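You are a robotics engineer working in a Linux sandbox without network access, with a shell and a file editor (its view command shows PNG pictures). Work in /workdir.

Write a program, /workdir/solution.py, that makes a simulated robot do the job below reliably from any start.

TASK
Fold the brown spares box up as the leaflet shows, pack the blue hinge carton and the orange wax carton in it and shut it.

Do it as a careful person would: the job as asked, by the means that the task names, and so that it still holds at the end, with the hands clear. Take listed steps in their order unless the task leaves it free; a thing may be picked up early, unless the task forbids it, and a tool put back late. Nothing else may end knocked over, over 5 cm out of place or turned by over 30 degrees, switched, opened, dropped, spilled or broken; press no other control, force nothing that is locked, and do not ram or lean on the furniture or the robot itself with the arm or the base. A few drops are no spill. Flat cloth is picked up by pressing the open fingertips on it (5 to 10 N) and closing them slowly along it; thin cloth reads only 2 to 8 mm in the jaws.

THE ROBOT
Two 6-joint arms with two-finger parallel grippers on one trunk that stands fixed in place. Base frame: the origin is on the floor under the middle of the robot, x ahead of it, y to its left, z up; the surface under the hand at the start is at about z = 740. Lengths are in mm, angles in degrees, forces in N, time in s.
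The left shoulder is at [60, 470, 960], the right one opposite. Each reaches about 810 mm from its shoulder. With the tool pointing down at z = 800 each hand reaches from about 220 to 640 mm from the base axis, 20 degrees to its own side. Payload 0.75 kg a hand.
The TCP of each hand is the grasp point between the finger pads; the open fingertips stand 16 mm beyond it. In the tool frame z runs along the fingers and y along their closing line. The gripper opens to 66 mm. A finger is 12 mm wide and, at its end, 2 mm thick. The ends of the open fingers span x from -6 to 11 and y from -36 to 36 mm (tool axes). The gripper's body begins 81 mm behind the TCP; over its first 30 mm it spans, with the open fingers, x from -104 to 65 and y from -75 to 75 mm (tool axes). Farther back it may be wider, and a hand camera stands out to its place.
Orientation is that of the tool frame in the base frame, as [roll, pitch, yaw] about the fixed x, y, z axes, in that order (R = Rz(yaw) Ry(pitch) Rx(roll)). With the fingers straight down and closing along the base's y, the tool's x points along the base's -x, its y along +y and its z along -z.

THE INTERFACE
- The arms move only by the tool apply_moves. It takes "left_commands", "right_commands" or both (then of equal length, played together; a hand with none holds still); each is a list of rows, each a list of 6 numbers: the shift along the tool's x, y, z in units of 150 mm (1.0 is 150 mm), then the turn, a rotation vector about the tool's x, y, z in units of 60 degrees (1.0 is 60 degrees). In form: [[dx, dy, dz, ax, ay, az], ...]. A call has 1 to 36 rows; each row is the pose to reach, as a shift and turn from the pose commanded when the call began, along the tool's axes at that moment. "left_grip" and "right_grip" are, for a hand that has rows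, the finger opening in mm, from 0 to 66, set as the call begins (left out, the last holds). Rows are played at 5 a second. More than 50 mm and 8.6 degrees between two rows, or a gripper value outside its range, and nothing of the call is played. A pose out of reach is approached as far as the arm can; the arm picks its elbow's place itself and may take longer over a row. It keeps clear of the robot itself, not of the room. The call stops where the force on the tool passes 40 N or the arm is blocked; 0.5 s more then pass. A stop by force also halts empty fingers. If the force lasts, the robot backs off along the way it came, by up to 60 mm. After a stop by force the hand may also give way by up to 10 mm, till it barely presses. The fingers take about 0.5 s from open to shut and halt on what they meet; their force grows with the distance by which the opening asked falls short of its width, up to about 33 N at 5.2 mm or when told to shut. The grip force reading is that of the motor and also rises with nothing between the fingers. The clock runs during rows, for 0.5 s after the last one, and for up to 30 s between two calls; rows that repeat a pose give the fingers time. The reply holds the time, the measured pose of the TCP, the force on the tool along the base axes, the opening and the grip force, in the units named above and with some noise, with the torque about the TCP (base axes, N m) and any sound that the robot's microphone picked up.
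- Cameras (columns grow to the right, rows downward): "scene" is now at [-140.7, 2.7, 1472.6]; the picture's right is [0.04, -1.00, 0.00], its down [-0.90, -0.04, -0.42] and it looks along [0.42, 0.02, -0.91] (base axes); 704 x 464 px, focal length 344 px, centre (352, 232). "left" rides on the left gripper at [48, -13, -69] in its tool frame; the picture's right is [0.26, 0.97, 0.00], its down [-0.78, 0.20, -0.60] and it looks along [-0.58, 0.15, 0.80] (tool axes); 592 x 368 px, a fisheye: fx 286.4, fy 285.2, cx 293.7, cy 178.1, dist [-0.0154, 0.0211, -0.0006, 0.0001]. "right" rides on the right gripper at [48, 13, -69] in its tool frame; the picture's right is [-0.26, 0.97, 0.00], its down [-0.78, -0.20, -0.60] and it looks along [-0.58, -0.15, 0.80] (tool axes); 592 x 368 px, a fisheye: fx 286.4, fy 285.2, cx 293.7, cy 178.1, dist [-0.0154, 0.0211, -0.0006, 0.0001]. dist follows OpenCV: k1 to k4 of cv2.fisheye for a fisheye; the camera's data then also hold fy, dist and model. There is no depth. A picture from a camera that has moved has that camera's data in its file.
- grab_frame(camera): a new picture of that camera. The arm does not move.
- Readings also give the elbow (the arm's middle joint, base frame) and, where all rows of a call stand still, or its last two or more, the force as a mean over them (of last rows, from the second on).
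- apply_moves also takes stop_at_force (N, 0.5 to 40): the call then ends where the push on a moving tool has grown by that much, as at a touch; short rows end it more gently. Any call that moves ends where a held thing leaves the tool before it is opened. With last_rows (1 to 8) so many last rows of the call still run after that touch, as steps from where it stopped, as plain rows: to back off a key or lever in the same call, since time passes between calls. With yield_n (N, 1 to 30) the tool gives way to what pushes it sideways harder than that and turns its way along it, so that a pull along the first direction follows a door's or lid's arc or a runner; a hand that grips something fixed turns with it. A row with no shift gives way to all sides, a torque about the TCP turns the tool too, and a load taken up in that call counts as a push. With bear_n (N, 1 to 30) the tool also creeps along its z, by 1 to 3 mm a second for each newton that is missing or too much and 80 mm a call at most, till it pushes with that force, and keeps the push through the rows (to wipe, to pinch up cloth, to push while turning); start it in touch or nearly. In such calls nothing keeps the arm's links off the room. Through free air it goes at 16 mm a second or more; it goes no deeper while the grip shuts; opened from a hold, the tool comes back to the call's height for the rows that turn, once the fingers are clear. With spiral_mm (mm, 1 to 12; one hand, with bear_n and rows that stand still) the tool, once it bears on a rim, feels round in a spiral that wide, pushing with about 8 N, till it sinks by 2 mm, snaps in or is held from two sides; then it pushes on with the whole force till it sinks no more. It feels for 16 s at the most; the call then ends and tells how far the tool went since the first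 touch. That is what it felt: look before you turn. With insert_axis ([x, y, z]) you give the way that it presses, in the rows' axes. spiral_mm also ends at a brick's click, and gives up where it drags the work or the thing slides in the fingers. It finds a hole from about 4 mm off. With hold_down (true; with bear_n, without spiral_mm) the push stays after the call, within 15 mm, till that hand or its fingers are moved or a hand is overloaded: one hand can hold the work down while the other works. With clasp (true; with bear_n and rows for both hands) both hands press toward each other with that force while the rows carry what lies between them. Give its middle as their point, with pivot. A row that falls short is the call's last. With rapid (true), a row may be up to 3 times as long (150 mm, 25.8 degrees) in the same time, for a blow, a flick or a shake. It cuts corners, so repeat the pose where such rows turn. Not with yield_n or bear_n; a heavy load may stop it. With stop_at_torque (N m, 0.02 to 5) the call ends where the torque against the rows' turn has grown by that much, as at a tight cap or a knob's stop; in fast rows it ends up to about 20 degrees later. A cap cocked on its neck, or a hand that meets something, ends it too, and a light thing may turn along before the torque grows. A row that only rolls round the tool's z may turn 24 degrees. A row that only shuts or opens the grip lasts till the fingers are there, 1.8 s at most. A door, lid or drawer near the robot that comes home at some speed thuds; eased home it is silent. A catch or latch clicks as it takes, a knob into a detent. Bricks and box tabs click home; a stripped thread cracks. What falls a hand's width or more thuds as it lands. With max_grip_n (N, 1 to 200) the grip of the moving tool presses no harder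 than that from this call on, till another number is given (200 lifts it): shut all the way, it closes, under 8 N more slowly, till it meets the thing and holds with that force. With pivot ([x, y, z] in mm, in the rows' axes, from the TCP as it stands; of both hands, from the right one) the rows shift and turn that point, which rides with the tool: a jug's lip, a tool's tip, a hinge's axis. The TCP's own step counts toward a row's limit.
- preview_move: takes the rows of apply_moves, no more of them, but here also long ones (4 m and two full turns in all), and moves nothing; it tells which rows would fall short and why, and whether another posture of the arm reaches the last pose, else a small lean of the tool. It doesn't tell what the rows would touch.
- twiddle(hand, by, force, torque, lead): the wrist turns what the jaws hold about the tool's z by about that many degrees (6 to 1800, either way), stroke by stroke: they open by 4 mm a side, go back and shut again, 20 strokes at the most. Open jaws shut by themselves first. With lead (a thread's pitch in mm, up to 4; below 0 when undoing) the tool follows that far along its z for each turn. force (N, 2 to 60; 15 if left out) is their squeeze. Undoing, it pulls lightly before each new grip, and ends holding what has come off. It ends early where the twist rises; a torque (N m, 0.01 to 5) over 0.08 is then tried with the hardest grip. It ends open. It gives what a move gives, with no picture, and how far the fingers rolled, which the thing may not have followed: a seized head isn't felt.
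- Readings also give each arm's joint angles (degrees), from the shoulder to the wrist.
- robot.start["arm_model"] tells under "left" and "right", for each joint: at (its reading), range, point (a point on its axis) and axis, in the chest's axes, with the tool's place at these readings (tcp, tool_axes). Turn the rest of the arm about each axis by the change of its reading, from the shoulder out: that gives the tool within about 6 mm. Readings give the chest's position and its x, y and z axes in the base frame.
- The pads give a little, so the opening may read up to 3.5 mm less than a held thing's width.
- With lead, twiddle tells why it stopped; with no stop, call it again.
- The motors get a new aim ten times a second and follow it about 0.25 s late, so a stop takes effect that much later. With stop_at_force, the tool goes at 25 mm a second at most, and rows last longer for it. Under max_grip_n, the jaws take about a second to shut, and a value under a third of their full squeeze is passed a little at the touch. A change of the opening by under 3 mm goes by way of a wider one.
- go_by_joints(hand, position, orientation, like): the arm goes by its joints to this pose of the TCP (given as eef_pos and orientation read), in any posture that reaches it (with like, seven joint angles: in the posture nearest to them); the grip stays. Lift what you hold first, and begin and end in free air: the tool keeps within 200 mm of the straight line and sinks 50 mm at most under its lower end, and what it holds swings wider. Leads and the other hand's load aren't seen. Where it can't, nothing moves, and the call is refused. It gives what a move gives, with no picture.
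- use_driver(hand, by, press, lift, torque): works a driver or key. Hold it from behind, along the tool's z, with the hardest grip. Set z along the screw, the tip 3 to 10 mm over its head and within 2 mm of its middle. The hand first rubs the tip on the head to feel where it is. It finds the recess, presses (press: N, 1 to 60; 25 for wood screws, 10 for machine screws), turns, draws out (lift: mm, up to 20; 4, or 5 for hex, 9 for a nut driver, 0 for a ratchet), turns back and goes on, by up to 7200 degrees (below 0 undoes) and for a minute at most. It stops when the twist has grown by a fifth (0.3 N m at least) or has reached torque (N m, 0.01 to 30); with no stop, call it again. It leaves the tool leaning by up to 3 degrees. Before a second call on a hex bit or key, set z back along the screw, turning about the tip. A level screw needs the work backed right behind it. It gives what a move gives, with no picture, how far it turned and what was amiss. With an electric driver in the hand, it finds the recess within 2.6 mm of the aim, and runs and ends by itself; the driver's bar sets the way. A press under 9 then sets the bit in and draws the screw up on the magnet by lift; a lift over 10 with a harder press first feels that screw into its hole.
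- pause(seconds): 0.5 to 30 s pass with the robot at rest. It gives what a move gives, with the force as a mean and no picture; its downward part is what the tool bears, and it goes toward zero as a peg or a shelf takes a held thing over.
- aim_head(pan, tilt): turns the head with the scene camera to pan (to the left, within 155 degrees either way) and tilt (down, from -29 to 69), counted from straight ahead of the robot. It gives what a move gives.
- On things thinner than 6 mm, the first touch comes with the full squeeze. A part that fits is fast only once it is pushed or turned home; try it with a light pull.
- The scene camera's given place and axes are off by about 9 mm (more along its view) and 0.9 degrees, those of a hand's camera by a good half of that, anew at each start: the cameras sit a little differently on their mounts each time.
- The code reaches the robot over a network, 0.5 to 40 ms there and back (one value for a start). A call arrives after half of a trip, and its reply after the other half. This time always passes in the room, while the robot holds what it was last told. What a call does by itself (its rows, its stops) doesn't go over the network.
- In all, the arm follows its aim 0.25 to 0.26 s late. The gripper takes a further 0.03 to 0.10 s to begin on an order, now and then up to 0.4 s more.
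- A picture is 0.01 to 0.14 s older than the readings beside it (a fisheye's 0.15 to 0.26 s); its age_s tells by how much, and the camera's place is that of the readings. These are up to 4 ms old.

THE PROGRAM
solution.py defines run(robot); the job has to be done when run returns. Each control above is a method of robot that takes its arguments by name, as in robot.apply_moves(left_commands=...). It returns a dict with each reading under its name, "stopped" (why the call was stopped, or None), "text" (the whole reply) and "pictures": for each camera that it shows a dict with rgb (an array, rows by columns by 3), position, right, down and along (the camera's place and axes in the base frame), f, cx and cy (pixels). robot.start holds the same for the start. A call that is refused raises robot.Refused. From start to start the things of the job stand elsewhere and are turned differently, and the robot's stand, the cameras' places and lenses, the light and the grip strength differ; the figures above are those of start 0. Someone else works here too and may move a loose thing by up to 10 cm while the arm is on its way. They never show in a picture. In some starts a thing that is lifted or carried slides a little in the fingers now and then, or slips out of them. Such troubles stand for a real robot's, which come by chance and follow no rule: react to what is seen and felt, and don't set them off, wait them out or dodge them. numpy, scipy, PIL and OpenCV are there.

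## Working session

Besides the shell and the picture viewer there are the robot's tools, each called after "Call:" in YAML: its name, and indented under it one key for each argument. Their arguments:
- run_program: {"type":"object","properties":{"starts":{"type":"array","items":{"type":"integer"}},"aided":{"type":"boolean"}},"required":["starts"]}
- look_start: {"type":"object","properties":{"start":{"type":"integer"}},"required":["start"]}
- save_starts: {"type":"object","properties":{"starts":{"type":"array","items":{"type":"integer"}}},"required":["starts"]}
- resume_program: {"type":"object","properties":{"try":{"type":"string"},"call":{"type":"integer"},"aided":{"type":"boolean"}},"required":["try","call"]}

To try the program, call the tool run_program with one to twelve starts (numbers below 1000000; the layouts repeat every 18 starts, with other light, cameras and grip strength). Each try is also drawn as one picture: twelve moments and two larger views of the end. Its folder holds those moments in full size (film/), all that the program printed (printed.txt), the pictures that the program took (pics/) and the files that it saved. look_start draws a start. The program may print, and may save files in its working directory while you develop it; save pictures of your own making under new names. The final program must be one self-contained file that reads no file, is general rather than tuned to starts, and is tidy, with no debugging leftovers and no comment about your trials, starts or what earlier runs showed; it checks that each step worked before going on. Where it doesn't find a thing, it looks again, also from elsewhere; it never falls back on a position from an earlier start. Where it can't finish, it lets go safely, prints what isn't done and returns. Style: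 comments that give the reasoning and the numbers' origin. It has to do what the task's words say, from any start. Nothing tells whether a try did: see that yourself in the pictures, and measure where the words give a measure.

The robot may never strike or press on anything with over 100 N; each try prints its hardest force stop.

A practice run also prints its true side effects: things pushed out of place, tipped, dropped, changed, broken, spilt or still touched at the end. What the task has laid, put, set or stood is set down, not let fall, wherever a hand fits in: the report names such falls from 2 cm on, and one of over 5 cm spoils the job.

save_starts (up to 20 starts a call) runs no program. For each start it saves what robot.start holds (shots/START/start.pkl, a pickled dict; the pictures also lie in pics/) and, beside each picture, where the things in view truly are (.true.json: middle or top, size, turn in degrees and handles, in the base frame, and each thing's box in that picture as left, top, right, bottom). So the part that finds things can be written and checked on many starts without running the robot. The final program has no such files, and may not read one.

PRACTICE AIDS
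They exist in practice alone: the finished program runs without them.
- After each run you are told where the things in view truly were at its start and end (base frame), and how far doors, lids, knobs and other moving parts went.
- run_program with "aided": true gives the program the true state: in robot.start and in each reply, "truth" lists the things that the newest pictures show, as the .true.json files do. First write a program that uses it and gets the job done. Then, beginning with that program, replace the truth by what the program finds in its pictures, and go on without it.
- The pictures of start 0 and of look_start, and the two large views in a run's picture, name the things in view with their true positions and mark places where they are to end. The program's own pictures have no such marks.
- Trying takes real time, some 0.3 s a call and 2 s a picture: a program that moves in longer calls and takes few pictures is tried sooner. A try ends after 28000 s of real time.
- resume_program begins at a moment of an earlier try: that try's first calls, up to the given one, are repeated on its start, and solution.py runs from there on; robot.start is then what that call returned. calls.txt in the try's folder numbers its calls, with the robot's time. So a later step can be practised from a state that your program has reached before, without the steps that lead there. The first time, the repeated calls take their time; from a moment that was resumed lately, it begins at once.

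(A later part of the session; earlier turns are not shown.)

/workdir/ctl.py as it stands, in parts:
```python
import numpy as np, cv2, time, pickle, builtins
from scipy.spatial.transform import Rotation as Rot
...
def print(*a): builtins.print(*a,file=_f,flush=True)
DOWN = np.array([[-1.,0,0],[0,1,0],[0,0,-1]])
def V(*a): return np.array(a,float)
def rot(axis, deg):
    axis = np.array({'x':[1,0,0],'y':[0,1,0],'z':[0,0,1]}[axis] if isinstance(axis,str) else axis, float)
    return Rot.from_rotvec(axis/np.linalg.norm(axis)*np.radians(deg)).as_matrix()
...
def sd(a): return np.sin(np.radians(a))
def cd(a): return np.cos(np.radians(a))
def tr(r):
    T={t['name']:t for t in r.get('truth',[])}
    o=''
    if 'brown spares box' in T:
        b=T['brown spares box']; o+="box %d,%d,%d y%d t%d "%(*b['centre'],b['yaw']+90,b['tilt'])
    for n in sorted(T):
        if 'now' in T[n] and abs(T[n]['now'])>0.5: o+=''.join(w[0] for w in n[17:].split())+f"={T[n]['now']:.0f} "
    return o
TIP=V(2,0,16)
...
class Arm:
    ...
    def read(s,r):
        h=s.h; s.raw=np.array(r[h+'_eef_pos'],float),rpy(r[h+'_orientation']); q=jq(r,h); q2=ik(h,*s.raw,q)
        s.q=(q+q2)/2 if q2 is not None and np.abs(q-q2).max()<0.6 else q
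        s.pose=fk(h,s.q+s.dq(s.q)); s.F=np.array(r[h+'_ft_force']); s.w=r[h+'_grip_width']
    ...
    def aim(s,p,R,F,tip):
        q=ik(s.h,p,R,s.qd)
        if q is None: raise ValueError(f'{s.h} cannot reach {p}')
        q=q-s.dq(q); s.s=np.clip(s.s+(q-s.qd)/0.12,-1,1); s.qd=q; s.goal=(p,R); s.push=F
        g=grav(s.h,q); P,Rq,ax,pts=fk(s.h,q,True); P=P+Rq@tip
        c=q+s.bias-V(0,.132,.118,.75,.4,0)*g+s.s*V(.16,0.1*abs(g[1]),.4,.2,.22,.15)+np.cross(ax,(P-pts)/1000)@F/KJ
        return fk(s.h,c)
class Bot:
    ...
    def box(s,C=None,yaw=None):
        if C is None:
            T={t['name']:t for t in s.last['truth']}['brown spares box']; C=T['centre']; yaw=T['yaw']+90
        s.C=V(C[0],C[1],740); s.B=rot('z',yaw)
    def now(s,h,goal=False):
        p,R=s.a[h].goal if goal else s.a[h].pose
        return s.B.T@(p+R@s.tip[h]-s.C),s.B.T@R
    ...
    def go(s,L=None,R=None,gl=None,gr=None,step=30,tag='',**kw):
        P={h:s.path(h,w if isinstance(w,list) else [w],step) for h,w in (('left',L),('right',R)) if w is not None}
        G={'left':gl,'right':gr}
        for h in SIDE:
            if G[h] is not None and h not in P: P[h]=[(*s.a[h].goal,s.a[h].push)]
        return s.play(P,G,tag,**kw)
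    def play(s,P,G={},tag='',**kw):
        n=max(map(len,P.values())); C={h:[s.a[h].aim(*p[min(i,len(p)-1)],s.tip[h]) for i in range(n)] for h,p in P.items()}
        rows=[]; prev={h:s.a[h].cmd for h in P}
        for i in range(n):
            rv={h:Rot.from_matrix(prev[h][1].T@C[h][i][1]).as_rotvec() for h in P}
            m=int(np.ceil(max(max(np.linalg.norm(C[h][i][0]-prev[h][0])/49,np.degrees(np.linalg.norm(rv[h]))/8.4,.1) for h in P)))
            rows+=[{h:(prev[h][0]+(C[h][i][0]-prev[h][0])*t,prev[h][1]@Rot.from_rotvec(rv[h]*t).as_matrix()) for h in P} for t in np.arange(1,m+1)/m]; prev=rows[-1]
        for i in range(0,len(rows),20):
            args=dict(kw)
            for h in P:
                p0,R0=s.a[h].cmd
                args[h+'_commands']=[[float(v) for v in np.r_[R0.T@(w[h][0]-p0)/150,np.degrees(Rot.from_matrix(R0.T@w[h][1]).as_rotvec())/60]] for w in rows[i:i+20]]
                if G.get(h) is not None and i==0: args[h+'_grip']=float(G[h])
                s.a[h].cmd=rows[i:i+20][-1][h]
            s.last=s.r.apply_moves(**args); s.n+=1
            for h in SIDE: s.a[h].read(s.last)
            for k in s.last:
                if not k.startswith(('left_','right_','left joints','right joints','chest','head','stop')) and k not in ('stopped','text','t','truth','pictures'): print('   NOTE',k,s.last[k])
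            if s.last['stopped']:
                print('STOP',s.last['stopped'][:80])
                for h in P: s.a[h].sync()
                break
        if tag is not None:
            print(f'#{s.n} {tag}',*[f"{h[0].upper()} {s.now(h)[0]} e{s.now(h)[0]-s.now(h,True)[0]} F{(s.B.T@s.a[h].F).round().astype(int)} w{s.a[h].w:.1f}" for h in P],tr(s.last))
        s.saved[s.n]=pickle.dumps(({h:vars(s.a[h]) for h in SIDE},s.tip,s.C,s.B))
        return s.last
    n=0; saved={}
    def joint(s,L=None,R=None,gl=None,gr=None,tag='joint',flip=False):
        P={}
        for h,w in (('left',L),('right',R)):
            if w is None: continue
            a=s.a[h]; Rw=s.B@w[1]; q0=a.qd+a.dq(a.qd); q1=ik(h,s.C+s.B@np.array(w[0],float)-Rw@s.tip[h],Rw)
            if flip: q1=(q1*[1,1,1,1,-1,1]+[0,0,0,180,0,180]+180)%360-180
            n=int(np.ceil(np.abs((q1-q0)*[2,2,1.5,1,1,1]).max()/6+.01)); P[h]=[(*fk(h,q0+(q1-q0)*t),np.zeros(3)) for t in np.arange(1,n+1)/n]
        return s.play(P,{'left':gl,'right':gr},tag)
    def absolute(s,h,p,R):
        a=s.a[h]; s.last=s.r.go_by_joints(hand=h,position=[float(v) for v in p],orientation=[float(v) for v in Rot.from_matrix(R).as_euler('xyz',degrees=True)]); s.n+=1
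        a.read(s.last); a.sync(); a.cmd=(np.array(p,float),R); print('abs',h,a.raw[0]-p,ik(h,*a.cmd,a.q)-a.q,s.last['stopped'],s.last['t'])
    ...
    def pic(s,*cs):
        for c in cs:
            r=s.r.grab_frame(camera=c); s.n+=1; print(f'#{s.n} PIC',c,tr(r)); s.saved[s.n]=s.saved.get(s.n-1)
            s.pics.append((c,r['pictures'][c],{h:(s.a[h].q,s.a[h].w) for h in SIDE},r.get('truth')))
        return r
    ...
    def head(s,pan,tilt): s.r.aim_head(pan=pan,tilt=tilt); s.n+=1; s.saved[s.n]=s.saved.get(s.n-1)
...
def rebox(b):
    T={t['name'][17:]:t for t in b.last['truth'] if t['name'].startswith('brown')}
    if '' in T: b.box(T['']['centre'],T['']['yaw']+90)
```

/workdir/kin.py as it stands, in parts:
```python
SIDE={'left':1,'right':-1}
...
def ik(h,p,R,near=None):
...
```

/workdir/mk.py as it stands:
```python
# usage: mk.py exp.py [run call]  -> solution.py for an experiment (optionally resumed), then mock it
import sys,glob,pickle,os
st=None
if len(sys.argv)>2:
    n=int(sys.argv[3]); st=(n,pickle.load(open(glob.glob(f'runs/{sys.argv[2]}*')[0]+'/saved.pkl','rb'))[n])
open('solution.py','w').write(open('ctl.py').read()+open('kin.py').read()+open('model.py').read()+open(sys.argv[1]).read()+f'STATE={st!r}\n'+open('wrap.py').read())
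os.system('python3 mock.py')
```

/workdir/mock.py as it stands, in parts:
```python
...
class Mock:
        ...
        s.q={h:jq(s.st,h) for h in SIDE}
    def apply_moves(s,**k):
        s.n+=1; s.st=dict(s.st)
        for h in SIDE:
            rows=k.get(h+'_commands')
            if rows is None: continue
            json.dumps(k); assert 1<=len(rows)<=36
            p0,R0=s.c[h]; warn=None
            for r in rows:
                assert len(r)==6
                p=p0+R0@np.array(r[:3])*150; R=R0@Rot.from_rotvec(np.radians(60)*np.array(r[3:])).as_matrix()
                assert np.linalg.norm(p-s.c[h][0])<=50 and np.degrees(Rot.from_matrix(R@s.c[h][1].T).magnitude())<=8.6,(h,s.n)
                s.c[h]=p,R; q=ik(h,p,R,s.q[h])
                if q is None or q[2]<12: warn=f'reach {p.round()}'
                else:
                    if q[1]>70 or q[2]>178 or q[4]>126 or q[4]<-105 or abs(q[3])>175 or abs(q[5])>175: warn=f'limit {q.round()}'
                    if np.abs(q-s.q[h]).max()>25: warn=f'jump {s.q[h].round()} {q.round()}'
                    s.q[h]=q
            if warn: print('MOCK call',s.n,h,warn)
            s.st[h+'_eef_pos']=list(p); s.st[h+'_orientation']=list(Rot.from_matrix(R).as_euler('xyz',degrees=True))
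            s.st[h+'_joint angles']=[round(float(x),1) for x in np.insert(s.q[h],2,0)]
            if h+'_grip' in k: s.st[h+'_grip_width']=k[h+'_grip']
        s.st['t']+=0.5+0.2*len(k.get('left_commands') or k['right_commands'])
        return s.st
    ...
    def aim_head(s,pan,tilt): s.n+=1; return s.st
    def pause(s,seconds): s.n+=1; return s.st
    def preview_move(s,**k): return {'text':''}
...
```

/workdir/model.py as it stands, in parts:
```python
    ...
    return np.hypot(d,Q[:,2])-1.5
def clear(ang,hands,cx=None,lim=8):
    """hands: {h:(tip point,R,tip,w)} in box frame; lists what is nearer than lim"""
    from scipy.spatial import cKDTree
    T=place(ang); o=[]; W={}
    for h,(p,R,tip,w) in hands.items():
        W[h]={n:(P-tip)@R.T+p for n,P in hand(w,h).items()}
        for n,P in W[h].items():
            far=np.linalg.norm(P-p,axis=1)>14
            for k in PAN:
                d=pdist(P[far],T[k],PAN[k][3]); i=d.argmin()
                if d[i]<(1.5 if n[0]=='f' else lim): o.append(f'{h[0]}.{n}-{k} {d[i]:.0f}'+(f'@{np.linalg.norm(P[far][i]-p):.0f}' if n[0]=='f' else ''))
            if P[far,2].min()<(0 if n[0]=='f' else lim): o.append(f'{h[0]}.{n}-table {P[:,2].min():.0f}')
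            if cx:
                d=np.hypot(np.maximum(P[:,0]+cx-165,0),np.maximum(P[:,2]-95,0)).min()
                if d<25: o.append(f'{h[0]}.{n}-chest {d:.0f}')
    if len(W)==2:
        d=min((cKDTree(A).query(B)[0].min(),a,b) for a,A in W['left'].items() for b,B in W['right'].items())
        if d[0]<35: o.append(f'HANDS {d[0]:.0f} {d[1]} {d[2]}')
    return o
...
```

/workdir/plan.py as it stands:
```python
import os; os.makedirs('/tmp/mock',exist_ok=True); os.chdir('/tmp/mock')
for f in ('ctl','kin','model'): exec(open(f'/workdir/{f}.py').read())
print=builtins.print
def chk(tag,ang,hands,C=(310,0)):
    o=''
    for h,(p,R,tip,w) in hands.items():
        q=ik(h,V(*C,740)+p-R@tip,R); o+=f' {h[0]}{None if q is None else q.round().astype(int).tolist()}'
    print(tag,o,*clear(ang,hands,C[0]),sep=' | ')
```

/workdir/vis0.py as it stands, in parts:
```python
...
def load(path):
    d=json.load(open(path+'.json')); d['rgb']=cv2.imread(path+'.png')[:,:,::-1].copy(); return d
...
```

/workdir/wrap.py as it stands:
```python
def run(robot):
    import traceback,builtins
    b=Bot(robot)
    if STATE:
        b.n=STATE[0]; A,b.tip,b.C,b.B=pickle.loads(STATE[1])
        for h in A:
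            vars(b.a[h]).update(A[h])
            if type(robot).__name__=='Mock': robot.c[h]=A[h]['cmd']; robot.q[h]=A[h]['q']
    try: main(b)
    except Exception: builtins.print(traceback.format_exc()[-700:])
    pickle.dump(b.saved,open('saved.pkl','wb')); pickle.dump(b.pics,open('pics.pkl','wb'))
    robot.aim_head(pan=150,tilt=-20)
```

Call:
resume_program:
  try: "015_start3"
  call: 45
  aided: true

```text
start 3: the program ran to its end; ended at 270 s after 38 calls; force stops 0; side effects: none; picture: runs/016_start3/film.png
truly, at the start (base frame, mm): brown spares box middle [304.0, 30.0, 741.0], turned -93.0 degrees; blue hinge carton middle [433.0, 365.0, 749.0], turned 136.0 degrees; brown spares box inside top [308.0, 30.0, 743.0], turned -93.0 degrees; orange wax carton middle [458.0, -264.0, 749.0], turned 51.0 degrees; brown spares box left wall top middle [314.0, 205.0, 741.0], turned to 0.0 degrees (shut 90.0, open 0.0); brown spares box left outer wall middle [312.0, 170.0, 741.0], turned to 0.0 degrees (shut 90.0, open 0.0); brown spares box left back ear middle [408.0, 159.0, 741.0], turned to 0.0 degrees (shut 90.0, open 0.0); brown spares box left inner wall middle [316.0, 239.0, 741.0], turned to 0.0 degrees (shut 90.0, open 0.0); brown spares box right outer wall middle [296.0, -110.0, 741.0], turned to 0.0 degrees (shut 90.0, open 0.0); brown spares box right back ear middle [392.0, -110.0, 741.0], turned to 0.0 degrees (shut 90.0, open 0.0); brown spares box right wall top middle [294.0, -144.0, 741.0], turned to 0.0 degrees (shut 90.0, open 0.0); brown spares box right inner wall middle [292.0, -179.0, 741.0], turned to 0.0 degrees (shut 90.0, open 0.0); brown spares box right front ear middle [199.0, -99.0, 741.0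], turned to -0.0 degrees (shut 90.0, open 0.0); brown spares box left front ear middle [215.0, 170.0, 741.0], turned to -0.0 degrees (shut 90.0, open 0.0); brown spares box left lid wing middle [507.0, 139.0, 741.0], turned to 0.0 degrees (shut 90.0, open 0.0); brown spares box back wall middle [402.0, 24.0, 741.0], turned to -0.0 degrees (shut 90.0, open 0.0)
truly, at the end (base frame, mm): brown spares box middle [273.0, 5.0, 742.0], turned -99.0 degrees; blue hinge carton middle [433.0, 365.0, 749.0], turned 136.0 degrees; brown spares box inside top [277.0, 5.0, 743.0], turned -99.0 degrees; orange wax carton middle [458.0, -264.0, 749.0], turned 51.0 degrees; brown spares box left inner wall middle [301.0, 184.0, 773.0], turned to 83.4 degrees (shut 90.0, open 0.0); brown spares box left outer wall middle [295.0, 144.0, 742.0], turned to -0.0 degrees (shut 90.0, open 0.0); brown spares box left wall top middle [300.0, 178.0, 742.0], turned to 1.4 degrees (shut 90.0, open 0.0); brown spares box left back ear middle [390.0, 124.0, 742.0], turned to 0.0 degrees (shut 90.0, open 0.0); brown spares box left front ear middle [199.0, 154.0, 742.0], turned to 0.0 degrees (shut 90.0, open 0.0); brown spares box back wall middle [370.0, -10.0, 742.0], turned to -0.0 degrees (shut 90.0, open 0.0); brown spares box front wall middle [177.0, 21.0, 742.0], turned to 0.6 degrees (shut 90.0, open 0.0); brown spares box left lid wing middle [486.0, 94.0, 742.0], turned to 0.0 degrees (shut 90.0, open 0.0); brown spares box right inner wall middle [241.0, -201.0, 742.0], turned to 0.0 degrees (shut 90.0, open 0.0); brown spares box right back ear middle [348.0, -143.0, 742.0], turned to 0.2 degrees (shut 90.0, open 0.0); brown spares box lid middle [465.0, -25.0, 742.0], turned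 to 0.0 degrees (shut 90.0, open 0.0); brown spares box right wall top middle [246.0, -167.0, 742.0], turned to 0.0 degrees (shut 90.0, open 0.0)
truly, parts that move: brown spares box left wall top turns from 90 (shut) to 0 (open) degrees: 0 at the start, -1.2 to 10.4 on the way, 1.4 at the end; brown spares box left outer wall turns from 90 (shut) to 0 (open) degrees: 0 at the start, -0.1 to 9.2 on the way, -0 at the end; brown spares box left back ear turns from 90 (shut) to 0 (open) degrees: 0 at the start, 0 to 0 on the way, 0 at the end; brown spares box left inner wall turns from 90 (shut) to 0 (open) degrees: 0 at the start, 0 to 140.1 on the way, 83.4 at the end; brown spares box right outer wall turns from 90 (shut) to 0 (open) degrees: 0 at the start, 0 to 0.2 on the way, 0 at the end; brown spares box right back ear turns from 90 (shut) to 0 (open) degrees: 0 at the start, 0 to 0.2 on the way, 0.2 at the end; brown spares box right wall top turns from 90 (shut) to 0 (open) degrees: 0 at the start, 0 to 0 on the way, 0 at the end; brown spares box right inner wall turns from 90 (shut) to 0 (open) degrees: 0 at the start, 0 to 0 on the way, 0 at the end
```

```bash
cd /workdir; cat runs/016*/log.txt | cut -c1-170; sed -n '1,6p;44,47p' runs/016*/calls.txt | cut -c1-150
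```

```text
#49 bent 145 L [  1.8 150.5  23.2] e[ 1.8 -3.   2.5] F[-7 12  6] w1.9 box 281,7,741 y-6 t0 fw=1 liw=136 lwt=7 
#50 back L [  0.4 172.4  36.6] e[ 0.4 -0.4  3.6] F[ 7 -8 -6] w1.9 box 280,8,742 y-7 t0 fw=1 liw=94 low=1 lwt=4 
#51 FREE L [  1.3 159.7 108.7] e[ 1.3 -1.   6.7] F[ 1  0 -6] w60.2 box 279,8,742 y-7 t0 fw=1 liw=72 low=1 lwt=1 
#55 bent 145 L [  1.5 152.1  23.3] e[ 1.5 -1.4  2.6] F[-7 12  5] w1.9 box 275,8,742 y-7 t0 fw=1 liw=136 low=1 lwt=7 
#56 back L [  1.9 171.9  36.3] e[ 1.9 -1.   3.3] F[ 7 -8 -5] w1.9 box 275,7,742 y-8 t0 fw=1 liw=95 low=1 lwt=4 
#57 FREE L [  2.9 160.6 107.7] e[ 2.9 -0.1  5.7] F[ 2 -1 -7] w60.0 box 275,7,742 y-8 t0 fw=1 liw=75 low=1 lwt=1 
#61 bent 145 L [  1.2 148.9  23.7] e[ 1.2 -4.7  3. ] F[-7 11  7] w1.9 box 272,6,741 y-8 t0 fw=1 liw=138 lwt=6 
   held [('inner wall', 139.0), ('wall top', 5.6)]
#63 back L [  2.4 171.7  37. ] e[ 2.4 -1.2  4. ] F[ 7 -8 -2] w1.9 box 273,6,742 y-9 t0 fw=1 liw=98 lwt=2 
#64 FREE L [  0.7 159.  108. ] e[ 0.7 -1.7  6. ] F[ 1  0 -7] w60.2 box 273,6,742 y-9 t0 fw=1 liw=83 lwt=2 
#68 bent 145 L [  1.7 150.2  23.9] e[ 1.7 -3.3  3.2] F[-7 10  7] w1.9 box 270,7,741 y-9 t0 fw=1 liw=139 lwt=5 
   held [('inner wall', 139.7), ('wall top', 4.9)]
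   held [('inner wall', 139.9), ('wall top', 4.9)]
   held [('inner wall', 140.0), ('wall top', 4.9)]
   held [('inner wall', 140.1), ('wall top', 4.9)]
#73 back L [  2.1 172.3  37.3] e[ 2.1 -0.6  4.2] F[ 9 -9 -3] w1.9 box 272,6,742 y-9 t0 fw=1 liw=97 lwt=2 
#74 FREE L [  2.3 160.  105.3] e[ 2.3 -0.7  3.3] F[ 0  0 -7] w60.2 box 272,6,742 y-9 t0 fw=1 liw=83 lwt=1 
#78 bent 155 L [  2.8 144.   30.7] e[ 2.8 -6.9 14.6] F[-12  16  26] w1.9 box 271,4,741 y-9 t0 fw=1 liw=138 low=9 lwt=5 
#79 back L [  3.4 166.6  36.2] e[ 3.4 -1.3  4.5] F[ 6 -9  0] w1.9 box 273,6,742 y-9 t0 fw=1 liw=108 lwt=2 
#80 FREE L [  3.  142.4 104.6] e[ 3.  -1.5  7.1] F[ 1  1 -7] w60.2 box 273,5,742 y-9 t0 fw=1 liw=83 lwt=1 
   free [('inner wall', 83.4)]
   free [('inner wall', 83.4)]
1 1.2 s aim_head
2 2.5 s go_by_joints
3 4.1 s go_by_joints
4 4.1 s grab_frame
5 6.0 s apply_moves
6 7.2 s apply_moves
44 87.4 s apply_moves
45 89.5 s apply_moves
46 92.5 s apply_moves
47 93.8 s apply_moves
```

```bash
cd /workdir
python3 - <<'E'
s=open('model.py').read()
s=s.replace("def clear(ang,hands,cx=None,lim=8):","def clear(ang,hands,cx=None,lim=8,B=np.eye(3)):").replace("np.maximum(P[:,0]+cx-165,0),np.maximum(P[:,2]-95,0)","np.maximum(P@B[0]+cx-165,0),np.maximum(abs(P[:,2]-72)-23,0)").replace("if d<25: o.append","if d<15: o.append")
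open('model.py','w').write(s)
s=open('ctl.py').read()
s=s.replace("    def play(s,P,G={},tag='',**kw):\n","    ang={}\n    def play(s,P,G={},tag='',ang={},**kw):\n        s.ang={**s.ang,**ang}; MOCK=type(s.r).__name__=='Mock'\n        if MOCK: s.r.set(s.ang,s.C,s.B)\n")
s=s.replace("        s.saved[s.n]=pickle.dumps(({h:vars(s.a[h]) for h in SIDE},s.tip,s.C,s.B))","""        if MOCK:
            o=clear(s.ang,{h:(*s.now(h,True),s.tip[h],s.a[h].w) for h in SIDE},s.C[0],B=s.B)
            if o or os.environ.get('Q'): builtins.print(f'#{s.n} {tag}',*[h[0]+str(s.a[h].qd.round().astype(int).tolist()) for h in P],*o,sep=' | ')
        s.saved[s.n]=pickle.dumps(({h:vars(s.a[h]) for h in SIDE},s.tip,s.C,s.B,s.ang))""").replace("import numpy as np, cv2,","import numpy as np, os, cv2,")
s=s.replace("    def joint(s,","""    def mv(s,h,w,grip=None,**k): return s.go(**{h[0].upper():w,'g'+h[0]:grip},**k)
    def jt(s,h,w,grip=None,**k): return s.joint(**{h[0].upper():w,'g'+h[0]:grip},**k)
    def wait(s,t): s.last=s.r.pause(seconds=t); s.n+=1; s.saved[s.n]=s.saved.get(s.n-1); print(f'#{s.n} wait',tr(s.last))
    def joint(s,""").replace("gr=None,tag='joint',flip=False):","gr=None,tag=None,flip=False,**k):").replace("{'left':gl,'right':gr},tag)","{'left':gl,'right':gr},tag,**k)")
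s=s.replace("abs(T[n]['now'])>0.5","abs(T[n]['now'])>1.5")
open('ctl.py','w').write(s)
s=open('wrap.py').read().replace("A,b.tip,b.C,b.B=","A,b.tip,b.C,b.B,b.ang=").replace("robot.q[h]=A[h]['q']","robot.q[h]=A[h]['q']; robot.st[h+'_grip_width']=A[h]['w']; robot.set(b.ang,b.C,b.B); b.last=robot.st").replace("    robot.aim_head(pan=150,tilt=-20)\n","")
open('wrap.py','w').write(s)
s=open('mock.py').read()
s=s.replace("    def apply_moves(s,**k):","""    def set(s,ang,C,B):
        s.start['truth']=s.st['truth']=[t for t in s.start['truth'] if 'carton' in t['name']]+[{'name':'brown spares box','centre':list(C),'yaw':np.degrees(np.arctan2(B[1,0],B[0,0]))-90,'tilt':0}]+[{'name':'brown spares box '+' '.join(n),'now':ang.get(n,0)} for n in 'fw bw l tf'.split()+[a+c for a in 'lr' for c in 'fe be ow wt iw lw'.split()]]
    def apply_moves(s,**k):""")
open('mock.py','w').write(s)
s=open('plan.py').read()
s=s.replace("C=(310,0)):","C=(310,0),yaw=0):").replace("q=ik(h,V(*C,740)+p-R@tip,R)","B=rot('z',yaw); q=ik(h,V(*C,740)+B@(p-R@tip),B@R)").replace("clear(ang,hands,C[0])","clear(ang,hands,C[0],B=rot('z',yaw))")
open('plan.py','w').write(s)
s=open('mk.py').read().replace("+open(sys.argv[1]).read()","+open('prim.py').read()+open(sys.argv[1]).read()")
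open('mk.py','w').write(s)
E
cat > prim.py <<'E'
UP=V(0,0,1); ZC=4.8; OTHER={'left':'right','right':'left'}
def press(b,h,p,R,F=14,w=66):
    """both open fingertips on the card at p"""
    b.tip[h]=V(7.5 if R[2,0]<-.1 else -3.3 if R[2,0]>.1 else 2,0,16); p=V(*p,ZC)
    b.jt(h,(p+UP*70,R),w)
    b.mv(h,[(p+UP*12,),(p+UP*4,),(p,),(None,None,-UP*F)],tag='press')
def lift(b,h,d=80,grip=None,**k): b.mv(h,(b.now(h,True)[0]+UP*d,),grip,**k)
def drag(b,h,p,R,C,yaw):
    press(b,h,p,R,7); p=V(*p,ZC); m=b.now(h)
    b.box(C,yaw); b.mv(h,(p,R,-UP*7),step=12,tag='drag')
    t=p.copy()
    for k in range(2):
        e=b.now(h)[0]-m[0]; e[2]=0
        if np.linalg.norm(e)<4: break
        t=t-e; b.mv(h,(t,R,-UP*7),step=8,tag='drag+')
    b.mv(h,[(b.now(h)[0],None,-UP*5),(b.now(h)[0]+UP*80,)],tag='off'); rebox(b)
def crank(b,h,name,P0,d,L,R0,a=55,press=12):
    ax=np.cross(d,UP); sg=np.sign(R0[:,1]@d); F=-UP*press
    def tip(w): b.tip[h]=V(2,-sg*(w/2+.3),16)
    tip(66); P=V(*P0,ZC)+d*min(L+4-66.6,-1)
    b.jt(h,(P+UP*60,rot(ax,-2)@R0),66)
    b.mv(h,[(P+UP*12,),(P+UP*4,),(P,),(None,None,F)],tag='down')
    tip(L); b.mv(h,[(P,None,F)]*4,L-8,max_grip_n=10,tag='pinch')
    b.mv(h,(P,rot(ax,a)@R0,F),tag='rock',ang={name:a})
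    tip(66); b.mv(h,[(P,None,-UP*4)]*2+[(P+UP*2,rot(ax,-2)@R0)],66,tag='back',ang={name:a/2-4})
def arc(a,c,d=12): return np.linspace(a,c,int(abs(c-a)/d)+2)[1:]
def begin(b):
    b.head(0,55)
    b.absolute('left',V(350,330,950),DOWN); b.absolute('right',V(350,-300,950),DOWN)
    b.pic('scene')
def front(b):
    h='right'; R0=aim(90,90); d=V(-1,0,0); sg=np.sign(R0[:,1]@d); v=-70
    crank(b,h,'fw',(-66.5,v),d,62.5,R0)
    press(b,'left',(35,85),aim(-90,55))
    b.tip[h]=V(2,sg*33.3,16)
    def at(t):
        if t<=90: return (V(-66.5-62.5*cd(t)-1.5+3*cd(t),v,3+62.5*sd(t)-22),)
        return (V(-66.5-40*cd(t)-1.5*sd(t),v,3+40*sd(t)-1.5*cd(t)),)
    t=20
    for a in (45,70,90,120,150,165):
        b.mv(h,[at(x) for x in arc(t,a)],tag=f'fw {a}',ang={'fw':a}); t=a
    b.wait(3)
    b.mv(h,[at(x) for x in arc(t,80,20)]+[(V(-85,v,110),)],tag='free',ang={'fw':90})
E
cat > e4.py <<'E'
def main(b):
    b.box([304,30],-3.3); begin(b)
    drag(b,'right',(20,-40),aim(75,75),(322,0),25)
    front(b)
    b.pic('scene')
E
Q=1 python3 mk.py e4.py
```

```text
#5 None | r[58, 34, 85, 9, 45, -14]
#6 press | r[58, 42, 87, 10, 36, -15]
#7 drag | r[51, 45, 81, 20, 45, -57]
#8 drag+ | r[51, 44, 82, 21, 44, -57]
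#9 off | r[51, 35, 79, 18, 56, -54]
#10 None | r[60, 24, 105, 3, 49, -51]
#11 down | r[60, 32, 106, 3, 40, -51] | r.f+-fw 1@67 | r.rail-chest 12
#12 pinch | r[60, 32, 106, 3, 40, -51] | r.f+-fw -0@61 | r.rail-chest 13
MOCK call 13 right limit [ 48.  72.  40.  28. 118. -62.]
#13 rock | r[49, 71, 40, 28, 119, -62] | r.f+-fw 1@60
#14 back | r[60, 32, 106, 3, 40, -51] | r.rail-chest 12
#15 None | l[54, 19, 121, 50, 10, -64] | r.rail-chest 12
MOCK call 16 left jump [ 54.  23. 122.  84.   8. -99.] [  54.   28.  121.  119.    9. -133.]
#16 press | l[54, 31, 121, 128, 10, -143] | r.rail-chest 12
#17 fw 45 | r[59, 31, 101, 3, 46, -53] | r.f+-fw 1@23
#18 fw 70 | r[57, 32, 96, 3, 50, -55]
#19 fw 90 | r[56, 34, 91, 3, 53, -56] | r.f+-fw 1@15 | HANDS 32 d405 d405
#20 fw 120 | r[54, 37, 86, 4, 54, -58] | HANDS 12 d405 d405
#21 fw 150 | r[54, 41, 82, 4, 55, -58] | l.f--fw -1@58 | l.f--lfe -1@60 | HANDS 3 d405 d405
#22 fw 165 | r[53, 43, 81, 4, 54, -59] | l.f--fw -1@46 | l.f--lfe 1@50 | HANDS 3 d405 d405
#24 free | r[57, 25, 92, 4, 61, -55]
mock ok 25 calls 2 pics 32 s
```

```bash
cd /workdir && sed -i "s/h='right'; R0=aim(90,90); d=V(-1,0,0)/h='right'; R0=aim(-90,90); d=V(-1,0,0)/; s/crank(b,h,'fw',(-66.5,v),d,62.5,R0)/crank(b,h,'fw',(-66.5,v),d,62.5,R0,48)/; s/press(b,'left',(35,85),aim(-90,55))/press(b,'left',(45,90),aim(-90,77,180))/" prim.py && sed -i 's/(322,0),25/(325,-50),25/' e4.py && Q=1 python3 mk.py e4.py
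```

```text
#5 None | r[58, 34, 85, 9, 45, -14]
#6 press | r[58, 42, 87, 10, 36, -15]
#7 drag | r[47, 39, 92, 23, 40, -64]
#8 drag+ | r[47, 38, 94, 23, 39, -65]
#9 off | r[46, 29, 91, 20, 51, -60]
#11 None | r[56, 18, 116, 3, 44, 124]
#12 down | r[56, 26, 117, 3, 34, 125] | r.f--fw 1@66
#13 pinch | r[56, 27, 117, 3, 35, 125] | r.f--fw -0@61
#14 rock | r[45, 55, 69, 21, 101, 109] | r.f--fw 1@59
#15 back | r[56, 26, 117, 3, 35, 125]
#17 None | l[58, 31, 92, -1, 45, 169]
#18 press | l[58, 39, 94, 0, 35, 168]
#19 fw 45 | r[54, 25, 112, 3, 40, 123] | r.f--fw 1@23
#20 fw 70 | r[53, 26, 107, 3, 45, 121]
#21 fw 90 | r[51, 28, 103, 4, 47, 119] | r.f--fw 1@15
#22 fw 120 | r[50, 31, 98, 4, 49, 118]
#23 fw 150 | r[49, 35, 94, 4, 49, 117]
#24 fw 165 | r[49, 37, 93, 4, 48, 117]
#26 free | r[52, 18, 103, 4, 56, 120]
mock ok 27 calls 2 pics 40 s
```

Call:
run_program:
  starts: [3]
  aided: true

```text
start 3: the program ran to its end; ended at 47 s after 26 calls; force stops 0; side effects: spares box is still touched; spares box back is still touched; picture: runs/017_start3/film.png
truly, at the start (base frame, mm): brown spares box middle [304.0, 30.0, 741.0], turned -93.0 degrees; blue hinge carton middle [433.0, 365.0, 749.0], turned 136.0 degrees; brown spares box inside top [308.0, 30.0, 743.0], turned -93.0 degrees; orange wax carton middle [458.0, -264.0, 749.0], turned 51.0 degrees; brown spares box left wall top middle [314.0, 205.0, 741.0], turned to 0.0 degrees (shut 90.0, open 0.0); brown spares box left outer wall middle [312.0, 170.0, 741.0], turned to 0.0 degrees (shut 90.0, open 0.0); brown spares box left back ear middle [408.0, 159.0, 741.0], turned to 0.0 degrees (shut 90.0, open 0.0); brown spares box left inner wall middle [316.0, 239.0, 741.0], turned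 to 0.0 degrees (shut 90.0, open 0.0); brown spares box right outer wall middle [296.0, -110.0, 741.0], turned to 0.0 degrees (shut 90.0, open 0.0); brown spares box right back ear middle [392.0, -110.0, 741.0], turned to 0.0 degrees (shut 90.0, open 0.0); brown spares box right wall top middle [294.0, -144.0, 741.0], turned to 0.0 degrees (shut 90.0, open 0.0); brown spares box right inner wall middle [292.0, -179.0, 741.0], turned to 0.0 degrees (shut 90.0, open 0.0); brown spares box right front ear middle [199.0, -99.0, 741.0], turned to -0.0 degrees (shut 90.0, open 0.0); brown spares box left front ear middle [215.0, 170.0, 741.0], turned to -0.0 degrees (shut 90.0, open 0.0); brown spares box left lid wing middle [507.0, 139.0, 741.0], turned to 0.0 degrees (shut 90.0, open 0.0); brown spares box back wall middle [402.0, 24.0, 741.0], turned to -0.0 degrees (shut 90.0, open 0.0)
truly, at the end (base frame, mm): brown spares box middle [319.0, -8.0, 741.0], turned -87.0 degrees; blue hinge carton middle [433.0, 365.0, 749.0], turned 136.0 degrees; brown spares box inside top [323.0, -8.0, 743.0], turned -87.0 degrees; orange wax carton middle [458.0, -264.0, 749.0], turned 51.0 degrees; brown spares box left back ear middle [409.0, 132.0, 742.0], turned to 0.2 degrees (shut 90.0, open 0.0); brown spares box left outer wall middle [312.0, 132.0, 741.0], turned to 0.0 degrees (shut 90.0, open 0.0); brown spares box left wall top middle [310.0, 167.0, 742.0], turned to -0.0 degrees (shut 90.0, open 0.0); brown spares box back wall middle [418.0, -2.0, 741.0], turned to 0.0 degrees (shut 90.0, open 0.0); brown spares box left inner wall middle [308.0, 201.0, 742.0], turned to 0.0 degrees (shut 90.0, open 0.0); brown spares box left front ear middle [215.0, 121.0, 742.0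], turned to 0.0 degrees (shut 90.0, open 0.0); brown spares box left lid wing middle [509.0, 123.0, 742.0], turned to 0.0 degrees (shut 90.0, open 0.0); brown spares box front wall middle [222.0, -13.0, 742.0], turned to 0.1 degrees (shut 90.0, open 0.0); brown spares box lid middle [514.0, 3.0, 742.0], turned to -0.0 degrees (shut 90.0, open 0.0); brown spares box right front ear middle [230.0, -148.0, 742.0], turned to 0.0 degrees (shut 90.0, open 0.0); brown spares box right outer wall middle [327.0, -148.0, 742.0], turned to 0.0 degrees (shut 90.0, open 0.0); brown spares box right back ear middle [424.0, -137.0, 742.0], turned to 0.0 degrees (shut 90.0, open 0.0)
truly, parts that move: brown spares box left wall top turns from 90 (shut) to 0 (open) degrees: 0 at the start, 0 to 0 on the way, -0 at the end; brown spares box left outer wall turns from 90 (shut) to 0 (open) degrees: 0 at the start, 0 to 0.1 on the way, 0 at the end; brown spares box left back ear turns from 90 (shut) to 0 (open) degrees: 0 at the start, 0 to 0.2 on the way, 0.2 at the end; brown spares box left inner wall turns from 90 (shut) to 0 (open) degrees: 0 at the start, 0 to 0 on the way, 0 at the end; brown spares box right outer wall turns from 90 (shut) to 0 (open) degrees: 0 at the start, 0 to 0 on the way, 0 at the end; brown spares box right back ear turns from 90 (shut) to 0 (open) degrees: 0 at the start, 0 to 0 on the way, 0 at the end; brown spares box right wall top turns from 90 (shut) to 0 (open) degrees: 0 at the start, 0 to 0 on the way, -0 at the end; brown spares box right inner wall turns from 90 (shut) to 0 (open) degrees: 0 at the start, 0 to 0 on the way, -0 at the end
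```

```bash
cd /workdir && cat runs/017*/log.txt | cut -c1-170
```

```text
abs left [-1.1 -0.5 -6.7] [-0.  -1.2 -0.  -0.2 -0.1 -0.1] None 2.5
abs right [-1.7  0.4 -8.3] [-0.3 -1.4 -0.1  0.1 -0.1 -0.3] None 4.1
#4 PIC scene box 304,30,741 y-3 t0 
#6 press R [ 18.  -39.4   2.9] e[-2.   0.6 -1.9] F[ 2  3 16] w66.0 box 304,30,741 y-3 t0 
#7 drag R [ 13.1 -31.9   3.2] e[-6.9  8.1 -1.6] F[ 8  7 -1] w65.8 box 316,-6,741 y3 t0 
#8 drag+ R [ 17.3 -37.8   2.9] e[-7.6  9.7 -1.9] F[-12  -1  12] w65.5 box 319,-8,742 y3 t0 
#9 off R [ 16.9 -35.1  83.8] e[-0.4  2.6  0.9] F[ 2  0 -7] w66.0 box 320,-8,741 y3 t0 
   NOTE right hand out of reach, approached as far as the arm can row 1 (row 1: the arm would meet the robot's body; short by 29.0 mm and 1.0 degrees)
#12 down R [-65.9 -69.9  64.3] e[-0.4  0.1 59.5] F[ 3  7 -1] w66.0 box 320,-8,741 y3 t0 
#13 pinch R [-65.2 -68.1  66. ] e[ 0.3  1.9 61.2] F[-3 -5 -1] w54.5 box 320,-8,741 y3 t0 
#14 rock R [-59.8 -64.7  66.7] e[ 5.7  5.3 61.9] F[-10  -9   3] w54.5 box 320,-8,741 y3 t0 
#15 back R [-60.5 -60.7  83.5] e[ 5.   9.3 76.7] F[ 7 11 -4] w66.0 box 320,-8,741 y3 t0 
#17 press L [45.8 88.6  3.9] e[ 0.8 -1.4 -0.9] F[ 7 -5 22] w66.0 box 320,-8,741 y3 t0 
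#18 fw 45 R [-103.7  -60.9  101.3] e[ 6.4  9.1 76.1] F[-1  1 -7] w66.0 box 320,-8,741 y3 t0 
#19 fw 70 R [-81.5 -61.6 118.5] e[ 6.8  8.4 78.7] F[-5 -6 -2] w66.0 box 320,-8,741 y3 t0 
#20 fw 90 R [-62.6 -62.3 119.5] e[ 5.4  7.7 76. ] F[-6 -9  0] w66.0 box 320,-8,741 y3 t0 
#21 fw 120 R [-43.1 -60.3 116.1] e[ 4.7  9.7 77.7] F[ -8 -10   1] w66.0 box 319,-8,741 y3 t0 
#22 fw 150 R [-28.9 -60.8 102.9] e[ 3.7  9.2 78.6] F[-7 -8  2] w66.0 box 319,-8,741 y3 t0 
#23 fw 165 R [-23.8 -59.2  92.9] e[ 4.5 10.8 78.1] F[-7 -9  2] w66.0 box 319,-8,741 y3 t0 
#24 wait box 319,-8,741 y3 t0 
#25 free R [-81.  -63.9 187.2] e[ 4.   6.1 77.2] F[ 2  2 -6] w66.0 box 319,-8,741 y3 t0 
#26 PIC scene box 319,-8,741 y3 t0 
```

```bash
cd /workdir && python3 - <<'E'
s=open('prim.py').read()
s=s[:s.index('def drag')]+'''def drag(b,C,yaw,F=12):
    P={'left':V(40,130,ZC),'right':V(40,-130,ZC)}; R={h:aim(-SIDE[h]*50,88) for h in SIDE}
    for h in SIDE: b.tip[h]=V(2,0,16)
    b.joint(*[(P[h]+UP*70,R[h]) for h in SIDE],gl=0,gr=0)
    b.go(*[[(P[h]+UP*12,),(P[h]+UP*4,),(P[h],),(None,None,-UP*F)] for h in SIDE],tag='press')
    b.box(C,yaw); b.go(*[(P[h],R[h],-UP*F) for h in SIDE],step=12,tag='drag')
    b.go(*[[(b.now(h)[0],None,-UP*5),(b.now(h)[0]+UP*80,)] for h in SIDE],tag='off'); rebox(b)
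'''+s[s.index('def crank'):]
open('prim.py','w').write(s)
s=open('ctl.py').read()
s=s.replace("print('   NOTE',k,s.last[k])","print('   NOTE',k,s.last[k]); assert 'reach' not in k")
open('ctl.py','w').write(s)
E
cat > e4.py <<'E'
def main(b):
    b.box([304,30],-3.3); begin(b)
    p0,R0=b.a['right'].cmd; D=[]
    for y in (-80,-200):
      for az,el,roll in ((90,90,0),(0,90,0),(0,60,0),(0,60,90),(90,40,90),(90,40,0),(45,90,0)):
        for z in (745,800,850):
            if y<-100 and az!=90: continue
            R=aim(az,el,roll); xs=np.arange(400,120,-8.)
            rows=[[float(v) for v in np.r_[R0.T@(V(x,y,z)-R@TIP-p0)/150,np.degrees(Rot.from_matrix(R0.T@R).as_rotvec())/60]] for x in xs]
            r=b.r.preview_move(right_commands=rows); b.n+=1; D.append((y,az,el,roll,z,r['text']))
    pickle.dump(D,open('prev.pkl','wb'))
    drag(b,(325,-50),25)
    drag(b,(325,-50),25)
    b.joint(L=((60,150,150),DOWN))
    front(b)
    b.pic('scene')
E
python3 mk.py e4.py
```

```text
#46 down | r[56, 26, 117, 3, 34, 125] | r.f--fw 1@67
#47 pinch | r[56, 27, 117, 3, 35, 125] | r.f--fw -0@61
#48 rock | r[45, 55, 69, 21, 101, 109] | r.f--fw 1@60
#52 fw 45 | r[54, 25, 112, 3, 40, 123] | r.f--fw 1@23
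#54 fw 90 | r[51, 28, 103, 4, 47, 119] | r.f--fw 1@15
mock ok 30 calls 2 pics 42 s
```

Call:
run_program:
  starts: [3]
  aided: true

```text
start 3: the program ran to its end; ended at 28 s after 46 calls; force stops 0; side effects: spares box is still touched; spares box front is still touched; picture: runs/018_start3/film.png
truly, at the start (base frame, mm): brown spares box middle [304.0, 30.0, 741.0], turned -93.0 degrees; blue hinge carton middle [433.0, 365.0, 749.0], turned 136.0 degrees; brown spares box inside top [308.0, 30.0, 743.0], turned -93.0 degrees; orange wax carton middle [458.0, -264.0, 749.0], turned 51.0 degrees; brown spares box left wall top middle [314.0, 205.0, 741.0], turned to 0.0 degrees (shut 90.0, open 0.0); brown spares box left outer wall middle [312.0, 170.0, 741.0], turned to 0.0 degrees (shut 90.0, open 0.0); brown spares box left back ear middle [408.0, 159.0, 741.0], turned to 0.0 degrees (shut 90.0, open 0.0); brown spares box left inner wall middle [316.0, 239.0, 741.0], turned to 0.0 degrees (shut 90.0, open 0.0); brown spares box right outer wall middle [296.0, -110.0, 741.0], turned to 0.0 degrees (shut 90.0, open 0.0); brown spares box right back ear middle [392.0, -110.0, 741.0], turned to 0.0 degrees (shut 90.0, open 0.0); brown spares box right wall top middle [294.0, -144.0, 741.0], turned to 0.0 degrees (shut 90.0, open 0.0); brown spares box right inner wall middle [292.0, -179.0, 741.0], turned to 0.0 degrees (shut 90.0, open 0.0); brown spares box right front ear middle [199.0, -99.0, 741.0], turned to -0.0 degrees (shut 90.0, open 0.0); brown spares box left front ear middle [215.0, 170.0, 741.0], turned to -0.0 degrees (shut 90.0, open 0.0); brown spares box left lid wing middle [507.0, 139.0, 741.0], turned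 to 0.0 degrees (shut 90.0, open 0.0); brown spares box back wall middle [402.0, 24.0, 741.0], turned to -0.0 degrees (shut 90.0, open 0.0)
truly, at the end (base frame, mm): brown spares box middle [328.0, -32.0, 741.0], turned -72.0 degrees; blue hinge carton middle [433.0, 365.0, 749.0], turned 136.0 degrees; brown spares box inside top [332.0, -31.0, 743.0], turned -72.0 degrees; orange wax carton middle [464.0, -269.0, 749.0], turned 45.0 degrees; brown spares box right front ear middle [278.0, -190.0, 742.0], turned to 0.2 degrees (shut 90.0, open 0.0); brown spares box front wall middle [235.0, -63.0, 742.0], turned to 0.3 degrees (shut 90.0, open 0.0); brown spares box right outer wall middle [372.0, -165.0, 742.0], turned to 0.0 degrees (shut 90.0, open 0.0); brown spares box right wall top middle [382.0, -198.0, 742.0], turned to 0.6 degrees (shut 90.0, open 0.0); brown spares box right inner wall middle [393.0, -231.0, 742.0], turned to 0.0 degrees (shut 90.0, open 0.0); brown spares box left back ear middle [378.0, 126.0, 742.0], turned to 0.2 degrees (shut 90.0, open 0.0); brown spares box left outer wall middle [285.0, 101.0, 742.0], turned to 0.0 degrees (shut 90.0, open 0.0); brown spares box left wall top middle [274.0, 134.0, 742.0], turned to 0.9 degrees (shut 90.0, open 0.0); brown spares box left inner wall middle [263.0, 167.0, 742.0], turned to 0.0 degrees (shut 90.0, open 0.0); brown spares box right back ear middle [462.0, -130.0, 742.0], turned to 0.1 degrees (shut 90.0, open 0.0); brown spares box left front ear middle [194.0, 66.0, 742.0], turned to 0.2 degrees (shut 90.0, open 0.0); brown spares box back wall middle [421.0, -2.0, 742.0], turned to -0.0 degrees (shut 90.0, open 0.0)
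truly, parts that move: brown spares box left wall top turns from 90 (shut) to 0 (open) degrees: 0 at the start, 0 to 1 on the way, 0.9 at the end; brown spares box left outer wall turns from 90 (shut) to 0 (open) degrees: 0 at the start, 0 to 0 on the way, 0 at the end; brown spares box left back ear turns from 90 (shut) to 0 (open) degrees: 0 at the start, 0 to 0.2 on the way, 0.2 at the end; brown spares box left inner wall turns from 90 (shut) to 0 (open) degrees: 0 at the start, 0 to 0 on the way, 0 at the end; brown spares box right outer wall turns from 90 (shut) to 0 (open) degrees: 0 at the start, 0 to 0 on the way, 0 at the end; brown spares box right back ear turns from 90 (shut) to 0 (open) degrees: 0 at the start, 0 to 0.1 on the way, 0.1 at the end; brown spares box right wall top turns from 90 (shut) to 0 (open) degrees: 0 at the start, 0 to 0.8 on the way, 0.6 at the end; brown spares box right inner wall turns from 90 (shut) to 0 (open) degrees: 0 at the start, 0 to 0.1 on the way, 0 at the end
: return s.go(**{h[0].upper():w,'g'+h[0]:grip},**k)
                                        ~~~~^^^^^^^^^^^^^^^^^^^^^^^^^^^^^^^^^^^^^^
  File "solution.py", line 72, in go
    return s.play(P,G,tag,**kw)
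           ~~~~~~^^^^^^^^^^^^^^
  File "solution.py", line 93, in play
    if not k.startswith(('left_','right_','left joints','right joints','chest','head','stop')) and k not in ('stopped','text','t','truth','pictures'): print('   NOTE',k,s.last[k]); assert 'reach' not in k
                                                                                                                                                                                            ^^^^^^^^^^^^^^^^
AssertionError
```

```bash
cd /workdir && cat runs/018*/log.txt | cut -c1-170; python3 -c "
import pickle
D=pickle.load(open('runs/018_start3/prev.pkl','rb'))
print(D[0][-1][:500])
for d in D: print(d[:5],d[5][:70])"
```

```text
abs left [-1.4 -0.8 -6.6] [-0.1 -1.2 -0.  -0.2 -0.1 -0.1] None 2.5
abs right [-1.8  0.4 -8.1] [-0.3 -1.3 -0.1  0.1 -0.1 -0.3] None 4.1
#4 PIC scene box 304,30,741 y-3 t0 
#36 press L [ 41.2 130.    4.9] e[1.2 0.  0.1] F[-3  4 25] w0.0 R [  38.7 -130.4    2.1] e[-1.3 -0.4 -2.7] F[ 0  0 18] w0.0 box 304,30,741 y-3 t0 
#37 drag L [ 69.7 139.6   4.8] e[29.7  9.6 -0. ] F[ 8 16 21] w0.0 R [  31.4 -117.9    1.7] e[-8.6 12.1 -3.1] F[-13   1  20] w0.0 box 327,-29,741 y17 t0 
#38 off L [ 71.4 137.9  84.8] e[ 1.6 -1.7 -0. ] F[ 0 -1 -8] w0.0 R [  31.4 -115.2   82.7] e[-0.1  2.7  0.9] F[ 2  1 -7] w0.0 box 326,-31,742 y17 t0 
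#40 press L [ 40.5 130.6   5. ] e[0.5 0.6 0.2] F[ 0  1 24] w0.0 R [  38.4 -129.5    2. ] e[-1.6  0.5 -2.8] F[-2 -1 17] w0.0 box 326,-31,741 y17 t0 
#41 drag L [ 67.  139.5   4.6] e[27.   9.5 -0.2] F[ 5 18 27] w0.0 R [  31.8 -118.2    2. ] e[-8.2 11.8 -2.8] F[-15   1  21] w0.0 box 328,-32,741 y18 t0 
#42 off L [ 67.4 138.2  85.6] e[ 0.4 -1.3  1. ] F[ 0 -4 -6] w0.0 R [  30.7 -118.4   81.7] e[-1.1 -0.2 -0.3] F[ 1  0 -8] w0.0 box 328,-32,742 y18 t0 
   NOTE right hand out of reach, approached as far as the arm can row 5 (row 5: the arm would meet the robot's body; short by 10.0 mm and 2.0 degrees)
right hand would fall short: row 20, 21, 22, 23, 24, 25, 26, 27, 28, 29, 30, 31, 32, 33, 34, 35 (row 20: the arm would meet the robot's body; short by 4.0 mm and 0.0 degrees; no clear posture reaches the last pose from here)
(-80, 90, 90, 0, 745) right hand would fall short: row 20, 21, 22, 23, 24, 25, 26, 27, 28, 2
(-80, 90, 90, 0, 800) right hand would fall short: row 23, 24, 25, 26, 27, 28, 29, 30, 31, 3
(-80, 90, 90, 0, 850) every row is in reach
(-80, 0, 90, 0, 745) right hand would fall short: row 23, 24, 25, 26, 27, 28, 29, 30, 31, 3
(-80, 0, 90, 0, 800) right hand would fall short: row 28, 29, 30, 31, 32, 33, 34, 35 (row 2
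(-80, 0, 90, 0, 850) every row is in reach
(-80, 0, 60, 0, 745) right hand would fall short: row 17, 18, 19, 20, 21, 22, 23, 24, 25, 2
(-80, 0, 60, 0, 800) right hand would fall short: row 25, 26, 27, 28, 29, 30, 31, 32, 33, 3
(-80, 0, 60, 0, 850) every row is in reach
(-80, 0, 60, 90, 745) right hand would fall short: row 1, 2, 3, 4, 5, 6, 7, 8, 9, 10, 11, 12
(-80, 0, 60, 90, 800) right hand would fall short: row 2, 3, 4, 5, 6, 7, 8, 9, 10, 11, 12, 1
(-80, 0, 60, 90, 850) right hand would fall short: row 7, 8, 9, 10, 11, 12, 13, 14, 15, 16, 
(-80, 90, 40, 90, 745) right hand would fall short: row 22, 23, 24, 25, 26, 27, 28, 29, 30, 3
(-80, 90, 40, 90, 800) right hand would fall short: row 26, 27, 28, 29, 30, 31, 32, 33, 34, 3
(-80, 90, 40, 90, 850) right hand would fall short: row 28, 29, 30, 31, 32, 33, 34, 35 (row 2
(-80, 90, 40, 0, 745) right hand would fall short: row 20, 21, 22, 23, 24, 25, 26, 27, 28, 2
(-80, 90, 40, 0, 800) right hand would fall short: row 22, 23, 24, 25, 26, 27, 28, 29, 30, 3
(-80, 90, 40, 0, 850) every row is in reach
(-80, 45, 90, 0, 745) right hand would fall short: row 22, 23, 24, 25, 26, 27, 28, 29, 30, 3
(-80, 45, 90, 0, 800) right hand would fall short: row 24, 25, 26, 27, 28, 29, 30, 31, 32, 3
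(-80, 45, 90, 0, 850) every row is in reach
(-200, 90, 90, 0, 745) right hand would fall short: row 20, 21, 22, 23, 24, 25, 26, 27, 28, 2
(-200, 90, 90, 0, 800) right hand would fall short: row 23, 24, 25, 26, 27, 28, 29, 30, 31, 3
(-200, 90, 90, 0, 850) every row is in reach
(-200, 90, 40, 90, 745) right hand would fall short: row 22, 23, 24, 25, 26, 27, 28, 29, 30, 3
(-200, 90, 40, 90, 800) right hand would fall short: row 26, 27, 28, 29, 30, 31, 32, 33, 34, 3
(-200, 90, 40, 90, 850) right hand would fall short: row 28, 29, 30, 31, 32, 33, 34, 35 (row 2
(-200, 90, 40, 0, 745) right hand would fall short: row 20, 21, 22, 23, 24, 25, 26, 27, 28, 2
(-200, 90, 40, 0, 800) right hand would fall short: row 22, 23, 24, 25, 26, 27, 28, 29, 30, 3
(-200, 90, 40, 0, 850) every row is in reach
```

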